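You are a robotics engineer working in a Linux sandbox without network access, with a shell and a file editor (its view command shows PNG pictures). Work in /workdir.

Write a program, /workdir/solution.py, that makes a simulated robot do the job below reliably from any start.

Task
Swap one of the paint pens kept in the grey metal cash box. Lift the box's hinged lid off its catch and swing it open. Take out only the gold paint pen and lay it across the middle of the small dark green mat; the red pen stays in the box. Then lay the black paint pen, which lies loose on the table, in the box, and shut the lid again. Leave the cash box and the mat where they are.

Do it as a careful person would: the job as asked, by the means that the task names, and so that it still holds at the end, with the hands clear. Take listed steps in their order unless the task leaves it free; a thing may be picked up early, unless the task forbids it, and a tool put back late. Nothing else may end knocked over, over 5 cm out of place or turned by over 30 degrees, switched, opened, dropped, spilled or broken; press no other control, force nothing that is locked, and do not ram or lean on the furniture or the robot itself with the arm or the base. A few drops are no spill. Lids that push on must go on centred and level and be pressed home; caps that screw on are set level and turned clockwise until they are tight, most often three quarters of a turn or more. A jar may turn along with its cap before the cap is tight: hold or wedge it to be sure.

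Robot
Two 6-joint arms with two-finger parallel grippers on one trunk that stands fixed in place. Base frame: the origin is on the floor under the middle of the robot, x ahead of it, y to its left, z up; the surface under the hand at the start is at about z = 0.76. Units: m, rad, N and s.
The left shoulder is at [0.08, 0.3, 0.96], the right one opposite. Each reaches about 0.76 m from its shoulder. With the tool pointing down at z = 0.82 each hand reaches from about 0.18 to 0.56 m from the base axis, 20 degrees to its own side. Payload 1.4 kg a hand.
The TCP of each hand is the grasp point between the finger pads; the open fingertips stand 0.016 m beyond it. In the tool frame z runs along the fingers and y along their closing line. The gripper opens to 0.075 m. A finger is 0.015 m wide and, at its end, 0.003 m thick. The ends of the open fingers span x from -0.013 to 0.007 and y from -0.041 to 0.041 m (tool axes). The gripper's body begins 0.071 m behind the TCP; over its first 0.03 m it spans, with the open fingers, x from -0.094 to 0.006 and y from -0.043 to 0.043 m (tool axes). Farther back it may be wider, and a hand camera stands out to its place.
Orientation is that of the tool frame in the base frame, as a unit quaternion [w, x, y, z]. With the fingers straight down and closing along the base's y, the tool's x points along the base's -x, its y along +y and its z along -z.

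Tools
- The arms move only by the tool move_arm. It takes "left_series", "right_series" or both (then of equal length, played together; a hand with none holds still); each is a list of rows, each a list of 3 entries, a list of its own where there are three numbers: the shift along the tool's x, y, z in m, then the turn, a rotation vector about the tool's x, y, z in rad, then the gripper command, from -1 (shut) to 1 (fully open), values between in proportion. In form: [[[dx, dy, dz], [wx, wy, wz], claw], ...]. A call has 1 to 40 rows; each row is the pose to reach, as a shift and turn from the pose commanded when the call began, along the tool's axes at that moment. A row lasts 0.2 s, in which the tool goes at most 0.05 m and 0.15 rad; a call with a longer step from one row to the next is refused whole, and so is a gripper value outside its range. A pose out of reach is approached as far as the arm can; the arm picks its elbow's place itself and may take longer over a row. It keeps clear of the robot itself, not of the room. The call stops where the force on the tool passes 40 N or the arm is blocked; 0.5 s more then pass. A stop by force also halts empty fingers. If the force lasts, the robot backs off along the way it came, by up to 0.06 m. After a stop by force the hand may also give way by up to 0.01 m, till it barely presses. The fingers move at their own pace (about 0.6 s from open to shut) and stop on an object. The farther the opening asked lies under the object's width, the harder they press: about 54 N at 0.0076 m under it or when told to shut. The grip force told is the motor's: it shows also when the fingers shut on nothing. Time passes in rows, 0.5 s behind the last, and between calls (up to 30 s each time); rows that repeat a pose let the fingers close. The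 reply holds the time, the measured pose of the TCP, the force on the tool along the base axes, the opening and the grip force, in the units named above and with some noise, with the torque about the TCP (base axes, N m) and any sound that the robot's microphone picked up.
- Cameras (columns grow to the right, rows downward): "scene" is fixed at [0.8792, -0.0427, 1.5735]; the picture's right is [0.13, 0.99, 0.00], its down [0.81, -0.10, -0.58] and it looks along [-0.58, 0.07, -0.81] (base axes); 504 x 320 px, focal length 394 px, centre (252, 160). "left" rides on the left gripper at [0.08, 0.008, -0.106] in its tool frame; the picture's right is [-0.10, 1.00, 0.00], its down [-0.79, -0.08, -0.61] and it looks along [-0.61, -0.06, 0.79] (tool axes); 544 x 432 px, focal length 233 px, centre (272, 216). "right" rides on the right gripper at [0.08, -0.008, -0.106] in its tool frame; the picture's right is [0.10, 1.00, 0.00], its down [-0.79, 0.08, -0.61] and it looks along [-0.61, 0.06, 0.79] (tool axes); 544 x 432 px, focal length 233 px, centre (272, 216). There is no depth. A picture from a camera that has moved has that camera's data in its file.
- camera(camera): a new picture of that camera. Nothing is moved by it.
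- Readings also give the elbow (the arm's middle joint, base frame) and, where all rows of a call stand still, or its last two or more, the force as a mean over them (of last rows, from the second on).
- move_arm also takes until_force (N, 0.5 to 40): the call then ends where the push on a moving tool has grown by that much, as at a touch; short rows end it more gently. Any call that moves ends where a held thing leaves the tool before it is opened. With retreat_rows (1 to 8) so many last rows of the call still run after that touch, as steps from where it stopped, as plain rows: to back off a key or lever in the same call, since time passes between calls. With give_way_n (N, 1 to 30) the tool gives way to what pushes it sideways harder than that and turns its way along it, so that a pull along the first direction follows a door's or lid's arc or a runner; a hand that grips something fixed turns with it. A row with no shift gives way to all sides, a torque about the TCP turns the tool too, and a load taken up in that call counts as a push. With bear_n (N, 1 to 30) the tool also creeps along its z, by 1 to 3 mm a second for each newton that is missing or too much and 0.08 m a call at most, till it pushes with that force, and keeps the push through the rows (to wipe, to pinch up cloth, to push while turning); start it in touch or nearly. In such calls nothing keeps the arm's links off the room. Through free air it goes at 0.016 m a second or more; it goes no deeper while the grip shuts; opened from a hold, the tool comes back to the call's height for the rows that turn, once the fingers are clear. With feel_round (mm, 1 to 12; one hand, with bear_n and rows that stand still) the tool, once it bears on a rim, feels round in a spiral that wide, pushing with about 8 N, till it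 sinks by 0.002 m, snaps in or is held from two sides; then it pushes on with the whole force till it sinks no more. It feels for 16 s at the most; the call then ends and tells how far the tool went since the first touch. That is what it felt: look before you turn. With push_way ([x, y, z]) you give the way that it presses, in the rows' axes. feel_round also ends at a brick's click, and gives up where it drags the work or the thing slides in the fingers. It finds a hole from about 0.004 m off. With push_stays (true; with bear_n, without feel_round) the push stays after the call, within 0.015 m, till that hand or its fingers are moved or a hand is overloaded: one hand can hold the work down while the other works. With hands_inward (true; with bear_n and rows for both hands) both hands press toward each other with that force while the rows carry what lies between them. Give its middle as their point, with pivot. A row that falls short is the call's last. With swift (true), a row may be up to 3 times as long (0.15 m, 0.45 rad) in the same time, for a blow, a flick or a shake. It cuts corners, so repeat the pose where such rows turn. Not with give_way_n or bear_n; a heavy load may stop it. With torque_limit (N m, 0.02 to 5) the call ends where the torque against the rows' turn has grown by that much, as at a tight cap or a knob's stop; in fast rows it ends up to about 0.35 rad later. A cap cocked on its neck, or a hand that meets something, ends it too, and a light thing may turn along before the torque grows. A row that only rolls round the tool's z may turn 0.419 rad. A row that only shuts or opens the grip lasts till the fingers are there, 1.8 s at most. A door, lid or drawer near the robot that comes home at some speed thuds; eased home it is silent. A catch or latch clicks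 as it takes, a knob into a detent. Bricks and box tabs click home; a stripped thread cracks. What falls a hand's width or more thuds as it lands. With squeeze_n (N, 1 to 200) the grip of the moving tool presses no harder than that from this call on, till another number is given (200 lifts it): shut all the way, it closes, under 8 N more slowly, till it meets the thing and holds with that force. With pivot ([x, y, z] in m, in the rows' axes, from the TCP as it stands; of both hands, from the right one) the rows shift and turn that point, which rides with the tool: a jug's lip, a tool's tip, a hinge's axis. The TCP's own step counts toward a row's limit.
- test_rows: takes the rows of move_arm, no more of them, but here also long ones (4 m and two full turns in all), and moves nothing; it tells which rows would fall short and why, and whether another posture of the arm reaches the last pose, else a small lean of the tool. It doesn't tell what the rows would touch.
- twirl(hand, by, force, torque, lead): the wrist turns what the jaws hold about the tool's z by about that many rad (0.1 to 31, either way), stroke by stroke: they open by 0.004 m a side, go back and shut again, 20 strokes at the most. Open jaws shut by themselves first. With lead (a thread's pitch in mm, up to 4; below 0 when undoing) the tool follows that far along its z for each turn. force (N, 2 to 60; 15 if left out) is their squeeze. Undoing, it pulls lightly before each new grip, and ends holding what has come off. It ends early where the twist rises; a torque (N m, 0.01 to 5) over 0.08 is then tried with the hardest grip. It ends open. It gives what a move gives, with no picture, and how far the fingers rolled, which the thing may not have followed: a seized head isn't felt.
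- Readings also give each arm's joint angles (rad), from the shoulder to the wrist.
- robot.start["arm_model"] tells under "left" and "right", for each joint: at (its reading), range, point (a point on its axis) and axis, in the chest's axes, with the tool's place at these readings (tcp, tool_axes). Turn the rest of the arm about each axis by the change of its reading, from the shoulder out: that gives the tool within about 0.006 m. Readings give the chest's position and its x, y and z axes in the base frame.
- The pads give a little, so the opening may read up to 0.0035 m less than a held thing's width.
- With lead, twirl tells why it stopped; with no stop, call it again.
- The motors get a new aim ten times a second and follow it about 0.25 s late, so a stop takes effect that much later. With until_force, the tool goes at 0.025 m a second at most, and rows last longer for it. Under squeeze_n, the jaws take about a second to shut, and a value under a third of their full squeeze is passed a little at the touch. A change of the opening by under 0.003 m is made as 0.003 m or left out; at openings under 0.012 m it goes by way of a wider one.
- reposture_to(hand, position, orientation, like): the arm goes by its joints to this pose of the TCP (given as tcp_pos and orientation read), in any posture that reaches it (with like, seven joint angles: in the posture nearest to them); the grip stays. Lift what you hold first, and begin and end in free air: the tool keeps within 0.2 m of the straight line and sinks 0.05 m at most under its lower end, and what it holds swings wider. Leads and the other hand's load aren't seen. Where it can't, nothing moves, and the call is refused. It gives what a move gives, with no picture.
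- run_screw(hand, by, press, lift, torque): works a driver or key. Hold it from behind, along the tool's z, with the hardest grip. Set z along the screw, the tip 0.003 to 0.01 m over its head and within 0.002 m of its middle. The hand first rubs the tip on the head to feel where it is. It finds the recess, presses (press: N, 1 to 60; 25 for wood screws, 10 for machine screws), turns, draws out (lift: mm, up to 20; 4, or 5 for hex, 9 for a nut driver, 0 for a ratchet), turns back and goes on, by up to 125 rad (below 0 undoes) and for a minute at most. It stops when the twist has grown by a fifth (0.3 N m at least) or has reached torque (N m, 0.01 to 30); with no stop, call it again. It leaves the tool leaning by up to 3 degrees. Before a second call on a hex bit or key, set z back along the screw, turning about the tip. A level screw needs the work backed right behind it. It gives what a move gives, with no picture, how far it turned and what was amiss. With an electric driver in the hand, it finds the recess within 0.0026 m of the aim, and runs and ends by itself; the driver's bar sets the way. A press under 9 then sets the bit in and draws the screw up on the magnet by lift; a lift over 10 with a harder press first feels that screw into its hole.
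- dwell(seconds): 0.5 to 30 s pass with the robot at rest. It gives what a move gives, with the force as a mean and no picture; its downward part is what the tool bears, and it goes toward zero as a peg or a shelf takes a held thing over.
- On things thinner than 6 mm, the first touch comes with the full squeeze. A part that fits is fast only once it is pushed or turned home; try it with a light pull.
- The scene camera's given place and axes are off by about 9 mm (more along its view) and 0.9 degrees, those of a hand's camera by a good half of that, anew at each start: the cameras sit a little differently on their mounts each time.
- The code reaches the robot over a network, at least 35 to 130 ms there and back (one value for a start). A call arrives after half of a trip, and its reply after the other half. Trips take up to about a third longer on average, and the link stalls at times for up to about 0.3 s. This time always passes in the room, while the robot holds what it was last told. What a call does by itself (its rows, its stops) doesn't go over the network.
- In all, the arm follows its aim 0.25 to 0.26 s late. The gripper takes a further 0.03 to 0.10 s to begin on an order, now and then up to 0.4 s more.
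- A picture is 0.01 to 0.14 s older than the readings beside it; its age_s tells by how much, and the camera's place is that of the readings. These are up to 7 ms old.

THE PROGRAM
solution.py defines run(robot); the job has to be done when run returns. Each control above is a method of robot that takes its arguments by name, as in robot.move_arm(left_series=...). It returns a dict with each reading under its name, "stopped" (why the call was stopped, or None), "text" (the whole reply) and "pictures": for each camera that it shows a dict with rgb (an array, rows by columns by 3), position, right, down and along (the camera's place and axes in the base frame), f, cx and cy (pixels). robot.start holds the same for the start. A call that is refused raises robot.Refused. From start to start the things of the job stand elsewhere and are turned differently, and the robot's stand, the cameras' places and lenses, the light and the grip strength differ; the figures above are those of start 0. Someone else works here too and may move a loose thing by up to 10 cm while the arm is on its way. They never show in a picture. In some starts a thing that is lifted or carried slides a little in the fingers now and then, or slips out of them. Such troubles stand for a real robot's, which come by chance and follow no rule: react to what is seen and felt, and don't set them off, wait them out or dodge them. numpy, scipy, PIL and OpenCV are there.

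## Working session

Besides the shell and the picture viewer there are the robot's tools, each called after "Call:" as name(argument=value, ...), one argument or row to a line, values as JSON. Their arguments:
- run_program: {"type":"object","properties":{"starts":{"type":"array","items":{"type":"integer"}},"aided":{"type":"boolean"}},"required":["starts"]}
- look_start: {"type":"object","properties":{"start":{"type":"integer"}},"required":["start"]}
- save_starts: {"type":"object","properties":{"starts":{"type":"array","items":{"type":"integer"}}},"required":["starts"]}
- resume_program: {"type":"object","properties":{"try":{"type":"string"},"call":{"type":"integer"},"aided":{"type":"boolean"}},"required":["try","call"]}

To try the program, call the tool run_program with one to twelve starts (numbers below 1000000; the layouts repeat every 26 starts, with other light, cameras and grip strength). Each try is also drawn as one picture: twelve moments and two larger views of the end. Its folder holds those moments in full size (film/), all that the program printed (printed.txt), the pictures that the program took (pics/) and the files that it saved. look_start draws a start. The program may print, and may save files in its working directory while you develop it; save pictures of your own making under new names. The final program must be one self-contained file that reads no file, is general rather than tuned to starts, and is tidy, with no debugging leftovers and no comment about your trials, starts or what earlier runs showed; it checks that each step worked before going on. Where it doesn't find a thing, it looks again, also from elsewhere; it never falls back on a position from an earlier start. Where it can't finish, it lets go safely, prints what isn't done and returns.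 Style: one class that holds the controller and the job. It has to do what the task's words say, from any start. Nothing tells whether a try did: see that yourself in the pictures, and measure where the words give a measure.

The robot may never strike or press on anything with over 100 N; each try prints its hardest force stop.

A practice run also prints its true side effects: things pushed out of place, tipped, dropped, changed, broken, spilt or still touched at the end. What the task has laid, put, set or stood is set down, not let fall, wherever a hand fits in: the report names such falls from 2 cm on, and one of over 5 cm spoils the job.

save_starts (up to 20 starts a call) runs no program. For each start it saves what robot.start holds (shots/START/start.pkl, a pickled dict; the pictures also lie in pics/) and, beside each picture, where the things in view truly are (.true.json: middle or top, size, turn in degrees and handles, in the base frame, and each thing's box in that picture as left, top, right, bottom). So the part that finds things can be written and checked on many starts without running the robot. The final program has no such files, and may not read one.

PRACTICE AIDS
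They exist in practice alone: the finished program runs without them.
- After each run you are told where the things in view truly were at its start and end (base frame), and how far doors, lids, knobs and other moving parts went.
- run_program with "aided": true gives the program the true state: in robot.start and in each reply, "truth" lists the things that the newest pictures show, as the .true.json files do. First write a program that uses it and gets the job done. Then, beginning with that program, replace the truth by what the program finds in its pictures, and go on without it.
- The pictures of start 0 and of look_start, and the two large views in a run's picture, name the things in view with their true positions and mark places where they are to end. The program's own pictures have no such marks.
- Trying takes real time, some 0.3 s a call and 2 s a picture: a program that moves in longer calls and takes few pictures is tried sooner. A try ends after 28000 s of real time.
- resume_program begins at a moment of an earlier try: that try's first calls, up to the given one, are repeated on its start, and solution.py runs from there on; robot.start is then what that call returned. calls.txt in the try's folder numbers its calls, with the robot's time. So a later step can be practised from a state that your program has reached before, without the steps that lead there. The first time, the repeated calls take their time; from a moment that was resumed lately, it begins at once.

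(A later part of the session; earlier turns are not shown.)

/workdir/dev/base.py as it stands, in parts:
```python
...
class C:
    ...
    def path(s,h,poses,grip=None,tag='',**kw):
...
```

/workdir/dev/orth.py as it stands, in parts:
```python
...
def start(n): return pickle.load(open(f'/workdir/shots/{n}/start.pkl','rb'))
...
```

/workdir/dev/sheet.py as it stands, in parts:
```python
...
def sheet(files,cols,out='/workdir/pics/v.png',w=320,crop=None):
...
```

View /workdir/runs/074_start113/film.png

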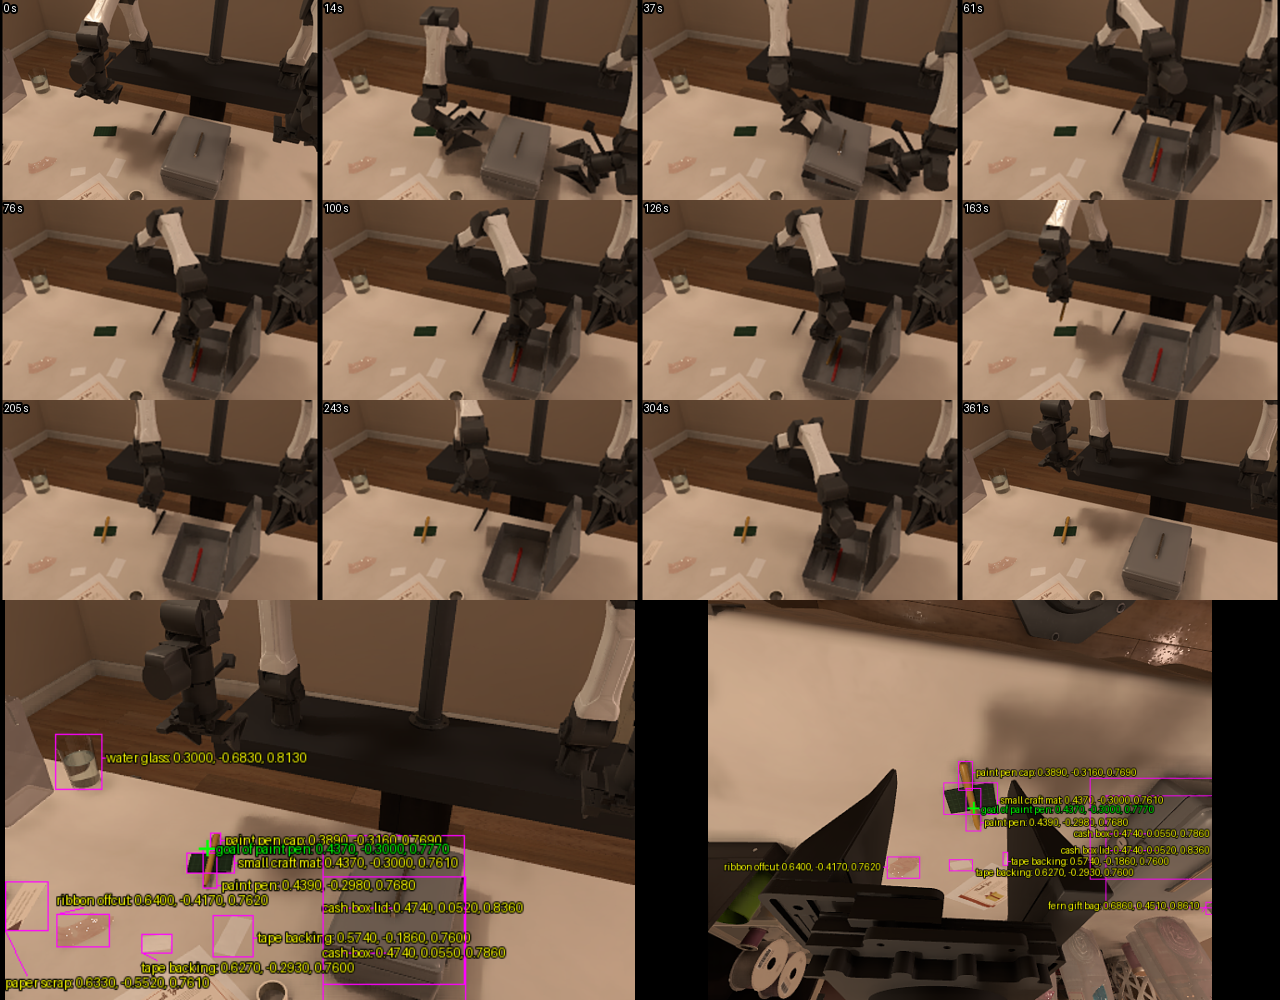

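View /workdir/pics/v.png

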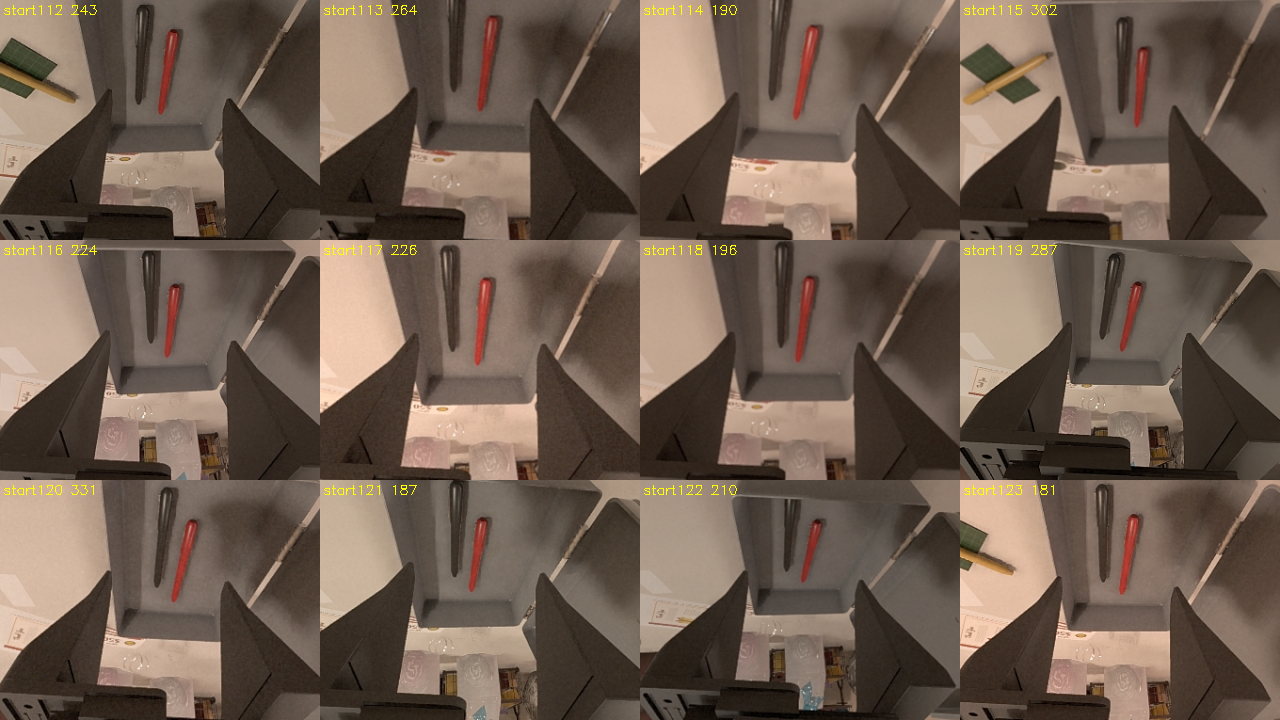

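```bash
cd /workdir; sed -n 60,82p runs/074_start113/calls.txt | tr '\n' ';'; echo; sed -n 150,172p runs/074_start113/calls.txt | tr '\n' ';'; echo; sed -n 225,248p runs/074_start113/calls.txt | tr '\n' ';'; echo; echo; grep -n -B12 -A3 reposture runs/074_start116/calls.txt | cut -d- -f2- | tr '\n' ';'; cat dev/sheet.py
```

```text
60 76.5 s move_arm;61 79.2 s move_arm;62 81.8 s move_arm;63 84.4 s move_arm;64 87.1 s move_arm;65 89.7 s move_arm;66 90.8 s move_arm;67 91.1 s test_rows;68 91.9 s move_arm;69 94.5 s move_arm;70 94.6 s camera;71 94.9 s test_rows;72 97.5 s move_arm;73 100.2 s move_arm;74 101.8 s move_arm;75 104.4 s move_arm;76 107.0 s move_arm;77 109.0 s move_arm;78 110.2 s move_arm;79 112.5 s move_arm;80 113.3 s reposture_to;81 114.1 s reposture_to;82 115.2 s move_arm;
150 207.7 s move_arm;151 210.3 s move_arm;152 212.9 s move_arm;153 215.5 s move_arm;154 218.2 s move_arm;155 219.3 s move_arm;156 219.6 s test_rows;157 220.4 s move_arm;158 223.0 s move_arm;159 223.1 s camera;160 223.4 s test_rows;161 226.0 s move_arm;162 228.6 s move_arm;163 230.2 s move_arm;164 232.8 s move_arm;165 235.4 s move_arm;166 237.2 s move_arm;167 238.5 s move_arm;168 240.2 s move_arm;169 241.1 s reposture_to;170 241.9 s reposture_to;171 242.9 s move_arm;172 242.9 s camera;
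225 316.9 s move_arm;226 317.0 s camera;227 320.3 s move_arm;228 320.4 s camera;229 320.8 s camera;230 324.9 s move_arm;231 325.7 s move_arm;232 331.3 s move_arm;233 334.9 s move_arm;234 335.0 s camera;235 337.1 s move_arm;236 339.9 s move_arm;237 341.6 s move_arm;238 342.9 s move_arm;239 345.1 s move_arm;240 346.8 s move_arm;241 349.1 s move_arm;242 352.6 s move_arm;243 354.5 s move_arm;244 355.5 s move_arm;245 356.5 s move_arm;246 359.5 s move_arm;247 360.4 s reposture_to;248 361.2 s reposture_to;

67 91.6 s move_arm;68 94.6 s move_arm;69 94.6 s camera;70 95.0 s test_rows;71 97.8 s move_arm;72 100.5 s move_arm;73 102.1 s move_arm;74 104.9 s move_arm;75 107.6 s move_arm;76 109.6 s move_arm;77 110.8 s move_arm;78 113.0 s move_arm;79:79 113.8 s reposture_to;80:80 114.6 s reposture_to;81 115.9 s move_arm;82 115.9 s camera;83 116.3 s camera;import sys,glob,cv2,numpy as np
def sheet(files,cols,out='/workdir/pics/v.png',w=320,crop=None):
    ims=[]
    for f in files:
        im=cv2.imread(f)
        if crop and 'right' in f: im=im[crop[1]:crop[3],crop[0]:crop[2]]
        im=cv2.resize(im,(w,int(w*0.75)),interpolation=cv2.INTER_AREA)
        g=np.clip(np.power(im/255.,0.7)*255,0,255).astype(np.uint8)
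        cv2.putText(g,f.split('/')[-3][4:]+' '+f.split('/')[-1][:3],(3,14),0,0.45,(0,255,255),1); ims.append(g)
    while len(ims)%cols: ims.append(np.zeros_like(ims[0]))
    cv2.imwrite(out,np.vstack([np.hstack(ims[i:i+cols]) for i in range(0,len(ims),cols)]))
if __name__=='__main__':
    if sys.argv[1]=='last':
        fs=[sorted(glob.glob(d+'/pics/*_right.png'))[-1] for d in sorted(glob.glob(f'/workdir/runs/{sys.argv[2]}*'))]
        sheet(fs,4,crop=(100,90,440,345))
    else:
        sheet([glob.glob(f'/workdir/runs/{sys.argv[1]}/pics/{int(n):03d}_*.png')[0] for n in sys.argv[2:]],4,'/workdir/pics/w.png',crop=(100,90,440,345))
```

```bash
cd /workdir; ls runs/074_start116/pics | grep png | tr '\n' ' '; echo; python - <<'E'
import sys; sys.path.insert(0,'dev')
from sheet import sheet
import glob
def f(r,n): return glob.glob(f'/workdir/runs/074_start{r}/pics/{n:03d}_right.png')[0]
import re
n116=sorted(int(p.split('/')[-1][:3]) for p in glob.glob('/workdir/runs/074_start116/pics/*_right.png'))
print(n116)
a=[n for n in n116 if 60<n<112][:4]
sheet([f(113,n) for n in (66,84,100,101)]+[f(113,n) for n in (171,187,202,204)]+[f(116,n) for n in a],4,'/workdir/pics/w.png',crop=(100,90,440,345))
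E
for s in 112 113 114 116 121; do tail -n 16 runs/074_start$s/calls.txt | awk '{if(p)printf "%s:%.1f ", $1, $2-p; p=$2} END{print ""}'; done
```

```text
000_left.png 000_right.png 000_scene.png 002_right.png 003_scene.png 005_right.png 008_scene.png 050_right.png 051_right.png 052_scene.png 054_right.png 055_scene.png 057_right.png 060_right.png 061_right.png 065_right.png 083_right.png 099_right.png 100_right.png 103_right.png 104_right.png 108_right.png 126_right.png 140_right.png 144_right.png 155_right.png 163_right.png 166_right.png 168_right.png 169_right.png 171_right.png 175_right.png 192_right.png 217_right.png 218_right.png 220_right.png 223_right.png 224_right.png 229_scene.png 
[0, 2, 5, 50, 51, 54, 57, 60, 61, 65, 83, 99, 100, 103, 104, 108, 126, 140, 144, 155, 163, 166, 168, 169, 171, 175, 192, 217, 218, 220, 223, 224]
216:5.6 217:3.7 218:0.1 219:2.0 220:2.9 221:1.6 222:1.6 223:2.2 224:1.6 225:2.5 226:3.6 227:1.6 228:1.0 229:1.0 230:3.3 
234:0.1 235:2.1 236:2.8 237:1.7 238:1.3 239:2.2 240:1.7 241:2.3 242:3.5 243:1.9 244:1.0 245:1.0 246:3.0 247:0.9 248:0.8 
163:5.5 164:3.6 165:0.0 166:2.1 167:2.7 168:1.6 169:1.4 170:2.0 171:1.6 172:2.3 173:3.4 174:1.4 175:0.9 176:1.0 177:2.9 
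194:5.6 195:3.5 196:0.1 197:2.0 198:2.8 199:1.6 200:1.3 201:2.0 202:1.6 203:2.2 204:3.5 205:1.8 206:1.0 207:0.9 208:3.2 
161:5.6 162:3.6 163:0.1 164:2.2 165:2.8 166:1.6 167:1.6 168:2.0 169:1.6 170:2.4 171:3.6 172:1.5 173:1.0 174:1.0 175:3.3 
```

View /workdir/pics/w.png

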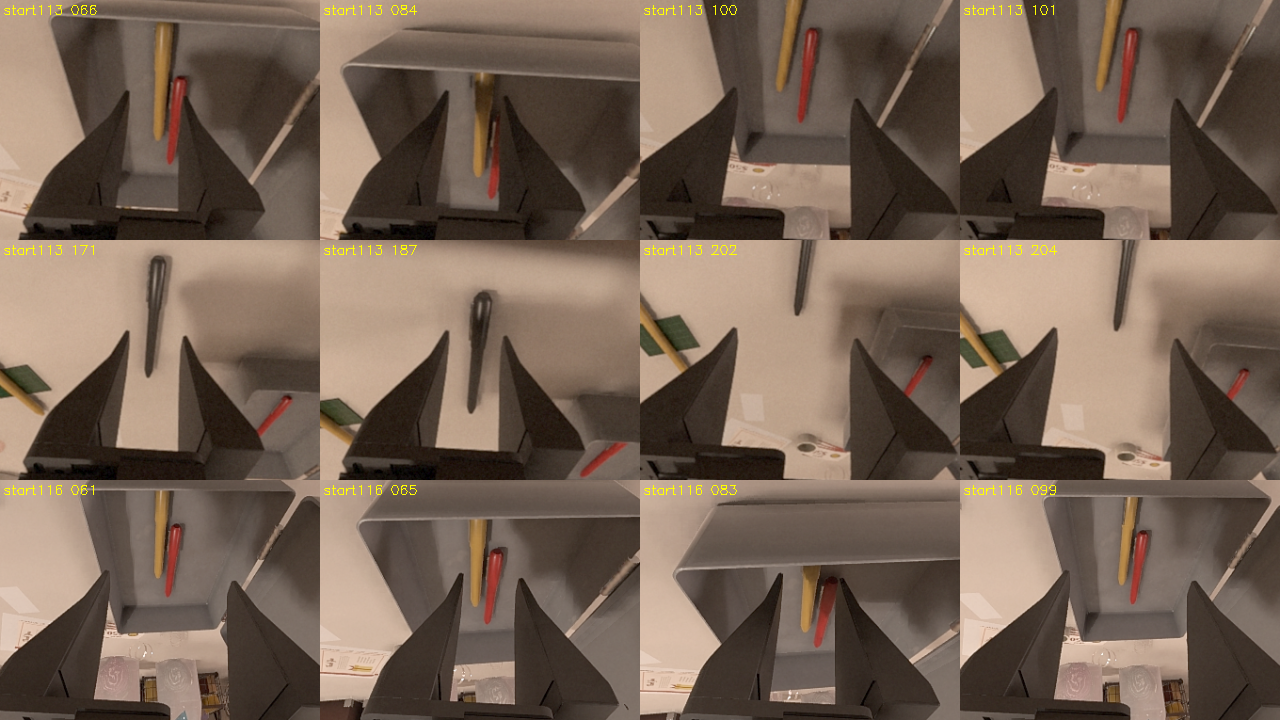

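```bash
cd /workdir; cat > solution.py <<'E'
def run(robot):
    print(robot.start["stopped"])
    print(robot.start["text"][:900])
E
```

```text
(no output)
```

Call:
resume_program(
  try="runs/074_start113",
  call=242,
)

```text
start 113: the program ran to its end; ended at 353 s after 0 calls; force stops 1, the hardest at 40 N; side effects: cash box lid is still touched; picture: runs/075_start113/film.png
truly, at the start (base frame, m): cash box lid middle [0.47, 0.048, 0.836], turned to -0.0 degrees (shut 0.0, open 105.0); small craft mat middle [0.437, -0.3, 0.761], turned -70.0 degrees; paint pen middle [0.336, -0.13, 0.766], turned -90.0 degrees; paint pen cap middle [0.283, -0.131, 0.766], turned -90.0 degrees; tape backing middle [0.574, -0.186, 0.76], its own corners [[0.61, -0.166, 0.76], [0.536, -0.17, 0.76], [0.538, -0.206, 0.76], [0.613, -0.202, 0.76]], 100% lying open; tape backing middle [0.627, -0.293, 0.76], its own corners [[0.63, -0.266, 0.76], [0.603, -0.28, 0.76], [0.624, -0.319, 0.76], [0.651, -0.305, 0.76]], 100% lying open; 50 dollar hang tag middle [0.402, 0.537, 0.76], turned -177.0 degrees; 35 dollar hang tag middle [0.345, 0.537, 0.76], turned 180.0 degrees; cash box middle [0.47, 0.05, 0.786], turned 0.0 degrees; ribbon offcut middle [0.64, -0.417, 0.762]; fern gift bow middle [0.653, 0.441, 0.986], turned -88.0 degrees; fern gift bag middle [0.686, 0.451, 0.861]; bottle cap middle [0.694, 0.484, 0.914], turned -83.0 degrees; shower gel bottle middle [0.694, 0.484, 0.837], turned -83.0 degrees; cellophane sleeve middle [0.724, -0.212, 0.76], its own corners [[0.84, -0.197, 0.76], [0.672, -0.108, 0.76], [0.608, -0.227, 0.76], [0.776, -0.316, 0.76]], 100% lying open; tape roll middle [0.661, -0.08, 0.769], turned -90.0 degrees
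truly, at the end (base frame, m): cash box lid middle [0.474, 0.052, 0.836], turned to -0.0 degrees (shut 0.0, open 105.0); paint pen middle [0.439, -0.298, 0.768], turned -71.0 degrees; small craft mat middle [0.437, -0.3, 0.761], turned -70.0 degrees; cash box middle [0.474, 0.055, 0.786], turned 1.0 degrees; tape backing middle [0.574, -0.186, 0.76], its own corners [[0.61, -0.166, 0.76], [0.536, -0.17, 0.76], [0.538, -0.206, 0.76], [0.613, -0.202, 0.76]], 100% lying open; tape roll middle [0.661, -0.08, 0.769], turned -90.0 degrees; paint pen cap middle [0.389, -0.316, 0.769], turned -71.0 degrees; tape backing middle [0.627, -0.293, 0.76], its own corners [[0.63, -0.266, 0.76], [0.603, -0.28, 0.76], [0.624, -0.319, 0.76], [0.651, -0.305, 0.76]], 100% lying open; leaflet middle [0.726, -0.196, 0.761], its own corners [[0.816, -0.177, 0.76], [0.678, -0.118, 0.76], [0.637, -0.215, 0.76], [0.774, -0.274, 0.76]], 100% lying open; leaflet middle [0.728, -0.2, 0.762], its own corners [[0.819, -0.189, 0.761], [0.687, -0.118, 0.761], [0.637, -0.211, 0.761], [0.769, -0.282, 0.761]], 100% lying open; cellophane sleeve middle [0.724, -0.212, 0.76], its own corners [[0.84, -0.197, 0.76], [0.672, -0.108, 0.76], [0.608, -0.227, 0.76], [0.776, -0.316, 0.76]], 100% lying open; curling ribbon coil middle [0.776, 0.007, 0.779]; ribbon offcut middle [0.64, -0.417, 0.762]; rose gift bow middle [0.867, -0.087, 0.971], turned -89.0 degrees; packed bath pouf middle [0.869, -0.064, 0.814], turned -93.0 degrees; body mist bottle middle [0.7, 0.409, 0.855], turned -85.0 degrees
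truly, parts that move: cash box lid turns from 0 (shut) to 105 (open) degrees: -0 at the start, -0 to 105 on the way, -0 at the end
None
clock: 352.6
left_tcp_pos: [0.4639, 0.0495, 0.8641]
left_orientation: [0.297, -0.01, 0.955, -0.003]
left_wrist_force: [3.7, -2.6, 1.2]
left_torque: [-0.08, 0.2, 0.08]
left_finger_gap: 0.0079
left_grasp_force: 16.4
left_joint angles: [0.627, 0.546, 0.0, 1.651, 0.436, 1.909, 0.559]
left_elbow: [0.187, 0.2082, 1.1859]
right_tcp_pos: [0.466, -0.0933, 0.8931]
right_orientation: [0.066, 0.077, 0.779, 0.619]
right_wrist_force: [-0.5, -0.4, 0.1]
right_torque: [0.01, 0.01, 0.0]
right_finger_gap: 0.0746
right_grasp_force: 0.1
right_joint angles: [0.094, 0.698, 0.0, 1.943, -0.403, 0.372, 0.932]
right_elbow: [0.2491, -0.2819, 1.162]
left joints allow a turn about the tool's z of: [2.618, -1.396]
chest position: [-0.0001, 0.0001, 0.9601]
chest axes: [[1.0, 0.0, 0.0001], [0.0, 1.0, 0.0], [-0.0001, 0.0, 1.0]]
stops so far: 1, the hardest at 40 N
```

Call:
resume_program(
  try="runs/074_start113",
  call=241,
)

```text
start 113: the program ran to its end; ended at 349 s after 0 calls; force stops 1, the hardest at 40 N; side effects: cash box lid is still touched; picture: runs/076_start113/film.png
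truly, at the start (base frame, m): cash box lid middle [0.47, 0.048, 0.836], turned to -0.0 degrees (shut 0.0, open 105.0); small craft mat middle [0.437, -0.3, 0.761], turned -70.0 degrees; paint pen middle [0.336, -0.13, 0.766], turned -90.0 degrees; paint pen cap middle [0.283, -0.131, 0.766], turned -90.0 degrees; tape backing middle [0.574, -0.186, 0.76], its own corners [[0.61, -0.166, 0.76], [0.536, -0.17, 0.76], [0.538, -0.206, 0.76], [0.613, -0.202, 0.76]], 100% lying open; tape backing middle [0.627, -0.293, 0.76], its own corners [[0.63, -0.266, 0.76], [0.603, -0.28, 0.76], [0.624, -0.319, 0.76], [0.651, -0.305, 0.76]], 100% lying open; 50 dollar hang tag middle [0.402, 0.537, 0.76], turned -177.0 degrees; 35 dollar hang tag middle [0.345, 0.537, 0.76], turned 180.0 degrees; cash box middle [0.47, 0.05, 0.786], turned 0.0 degrees; ribbon offcut middle [0.64, -0.417, 0.762]; fern gift bow middle [0.653, 0.441, 0.986], turned -88.0 degrees; fern gift bag middle [0.686, 0.451, 0.861]; bottle cap middle [0.694, 0.484, 0.914], turned -83.0 degrees; shower gel bottle middle [0.694, 0.484, 0.837], turned -83.0 degrees; cellophane sleeve middle [0.724, -0.212, 0.76], its own corners [[0.84, -0.197, 0.76], [0.672, -0.108, 0.76], [0.608, -0.227, 0.76], [0.776, -0.316, 0.76]], 100% lying open; tape roll middle [0.661, -0.08, 0.769], turned -90.0 degrees
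truly, at the end (base frame, m): cash box lid middle [0.474, 0.052, 0.836], turned to -0.0 degrees (shut 0.0, open 105.0); paint pen middle [0.439, -0.298, 0.768], turned -71.0 degrees; small craft mat middle [0.437, -0.3, 0.761], turned -70.0 degrees; cash box middle [0.474, 0.055, 0.786], turned 1.0 degrees; tape backing middle [0.574, -0.186, 0.76], its own corners [[0.61, -0.166, 0.76], [0.536, -0.17, 0.76], [0.538, -0.206, 0.76], [0.613, -0.202, 0.76]], 100% lying open; tape roll middle [0.661, -0.08, 0.769], turned -90.0 degrees; paint pen cap middle [0.389, -0.316, 0.769], turned -71.0 degrees; tape backing middle [0.627, -0.293, 0.76], its own corners [[0.63, -0.266, 0.76], [0.603, -0.28, 0.76], [0.624, -0.319, 0.76], [0.651, -0.305, 0.76]], 100% lying open; leaflet middle [0.726, -0.196, 0.761], its own corners [[0.816, -0.177, 0.76], [0.678, -0.118, 0.76], [0.637, -0.215, 0.76], [0.774, -0.274, 0.76]], 100% lying open; leaflet middle [0.728, -0.2, 0.762], its own corners [[0.819, -0.189, 0.761], [0.687, -0.118, 0.761], [0.637, -0.211, 0.761], [0.769, -0.282, 0.761]], 100% lying open; cellophane sleeve middle [0.724, -0.212, 0.76], its own corners [[0.84, -0.197, 0.76], [0.672, -0.108, 0.76], [0.608, -0.227, 0.76], [0.776, -0.316, 0.76]], 100% lying open; curling ribbon coil middle [0.776, 0.007, 0.779]; ribbon offcut middle [0.64, -0.417, 0.762]; rose gift bow middle [0.867, -0.087, 0.971], turned -89.0 degrees; packed bath pouf middle [0.869, -0.064, 0.814], turned -93.0 degrees; body mist bottle middle [0.7, 0.409, 0.855], turned -85.0 degrees
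truly, parts that move: cash box lid turns from 0 (shut) to 105 (open) degrees: -0 at the start, -0 to 105 on the way, -0 at the end
stopped in row 9 (left hand): the force on the tool passed its limit at 40 N (the readings are from after the stop); the commanded pose is now the measured one
clock: 349.1
left_tcp_pos: [0.464, 0.0507, 0.8639]
left_orientation: [0.301, -0.02, 0.953, -0.031]
left_wrist_force: [-0.1, 0.4, -0.2]
left_torque: [0.0, 0.07, -0.07]
left_finger_gap: 0.0079
left_grasp_force: 16.5
left_joint angles: [0.607, 0.515, 0.0, 1.71, 0.368, 1.864, 0.565]
left_elbow: [0.183, 0.2142, 1.1899]
right_tcp_pos: [0.466, -0.0933, 0.893]
right_orientation: [0.066, 0.077, 0.779, 0.619]
right_wrist_force: [-0.8, -0.5, 0.3]
right_torque: [0.01, 0.02, 0.01]
right_finger_gap: 0.0746
right_grasp_force: 0.1
right_joint angles: [0.094, 0.698, 0.0, 1.943, -0.405, 0.372, 0.932]
right_elbow: [0.2491, -0.2819, 1.162]
left joints allow a turn about the tool's z of: [2.618, -1.396]
chest position: [-0.0, 0.0001, 0.9601]
chest axes: [[1.0, 0.0, 0.0], [0.0, 1.0, 0.0], [0.0, 0.0, 1.0]]
heard: click
stops so far: 1, the hardest at 40 N
stopped in row 9 (left hand): the force on the tool pas
```

```bash
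cd /workdir; cp dev/final_v2.py solution.py; md5sum solution.py
```

```text
8990b016b26b7246919a5d9cb98a33e2  solution.py
```

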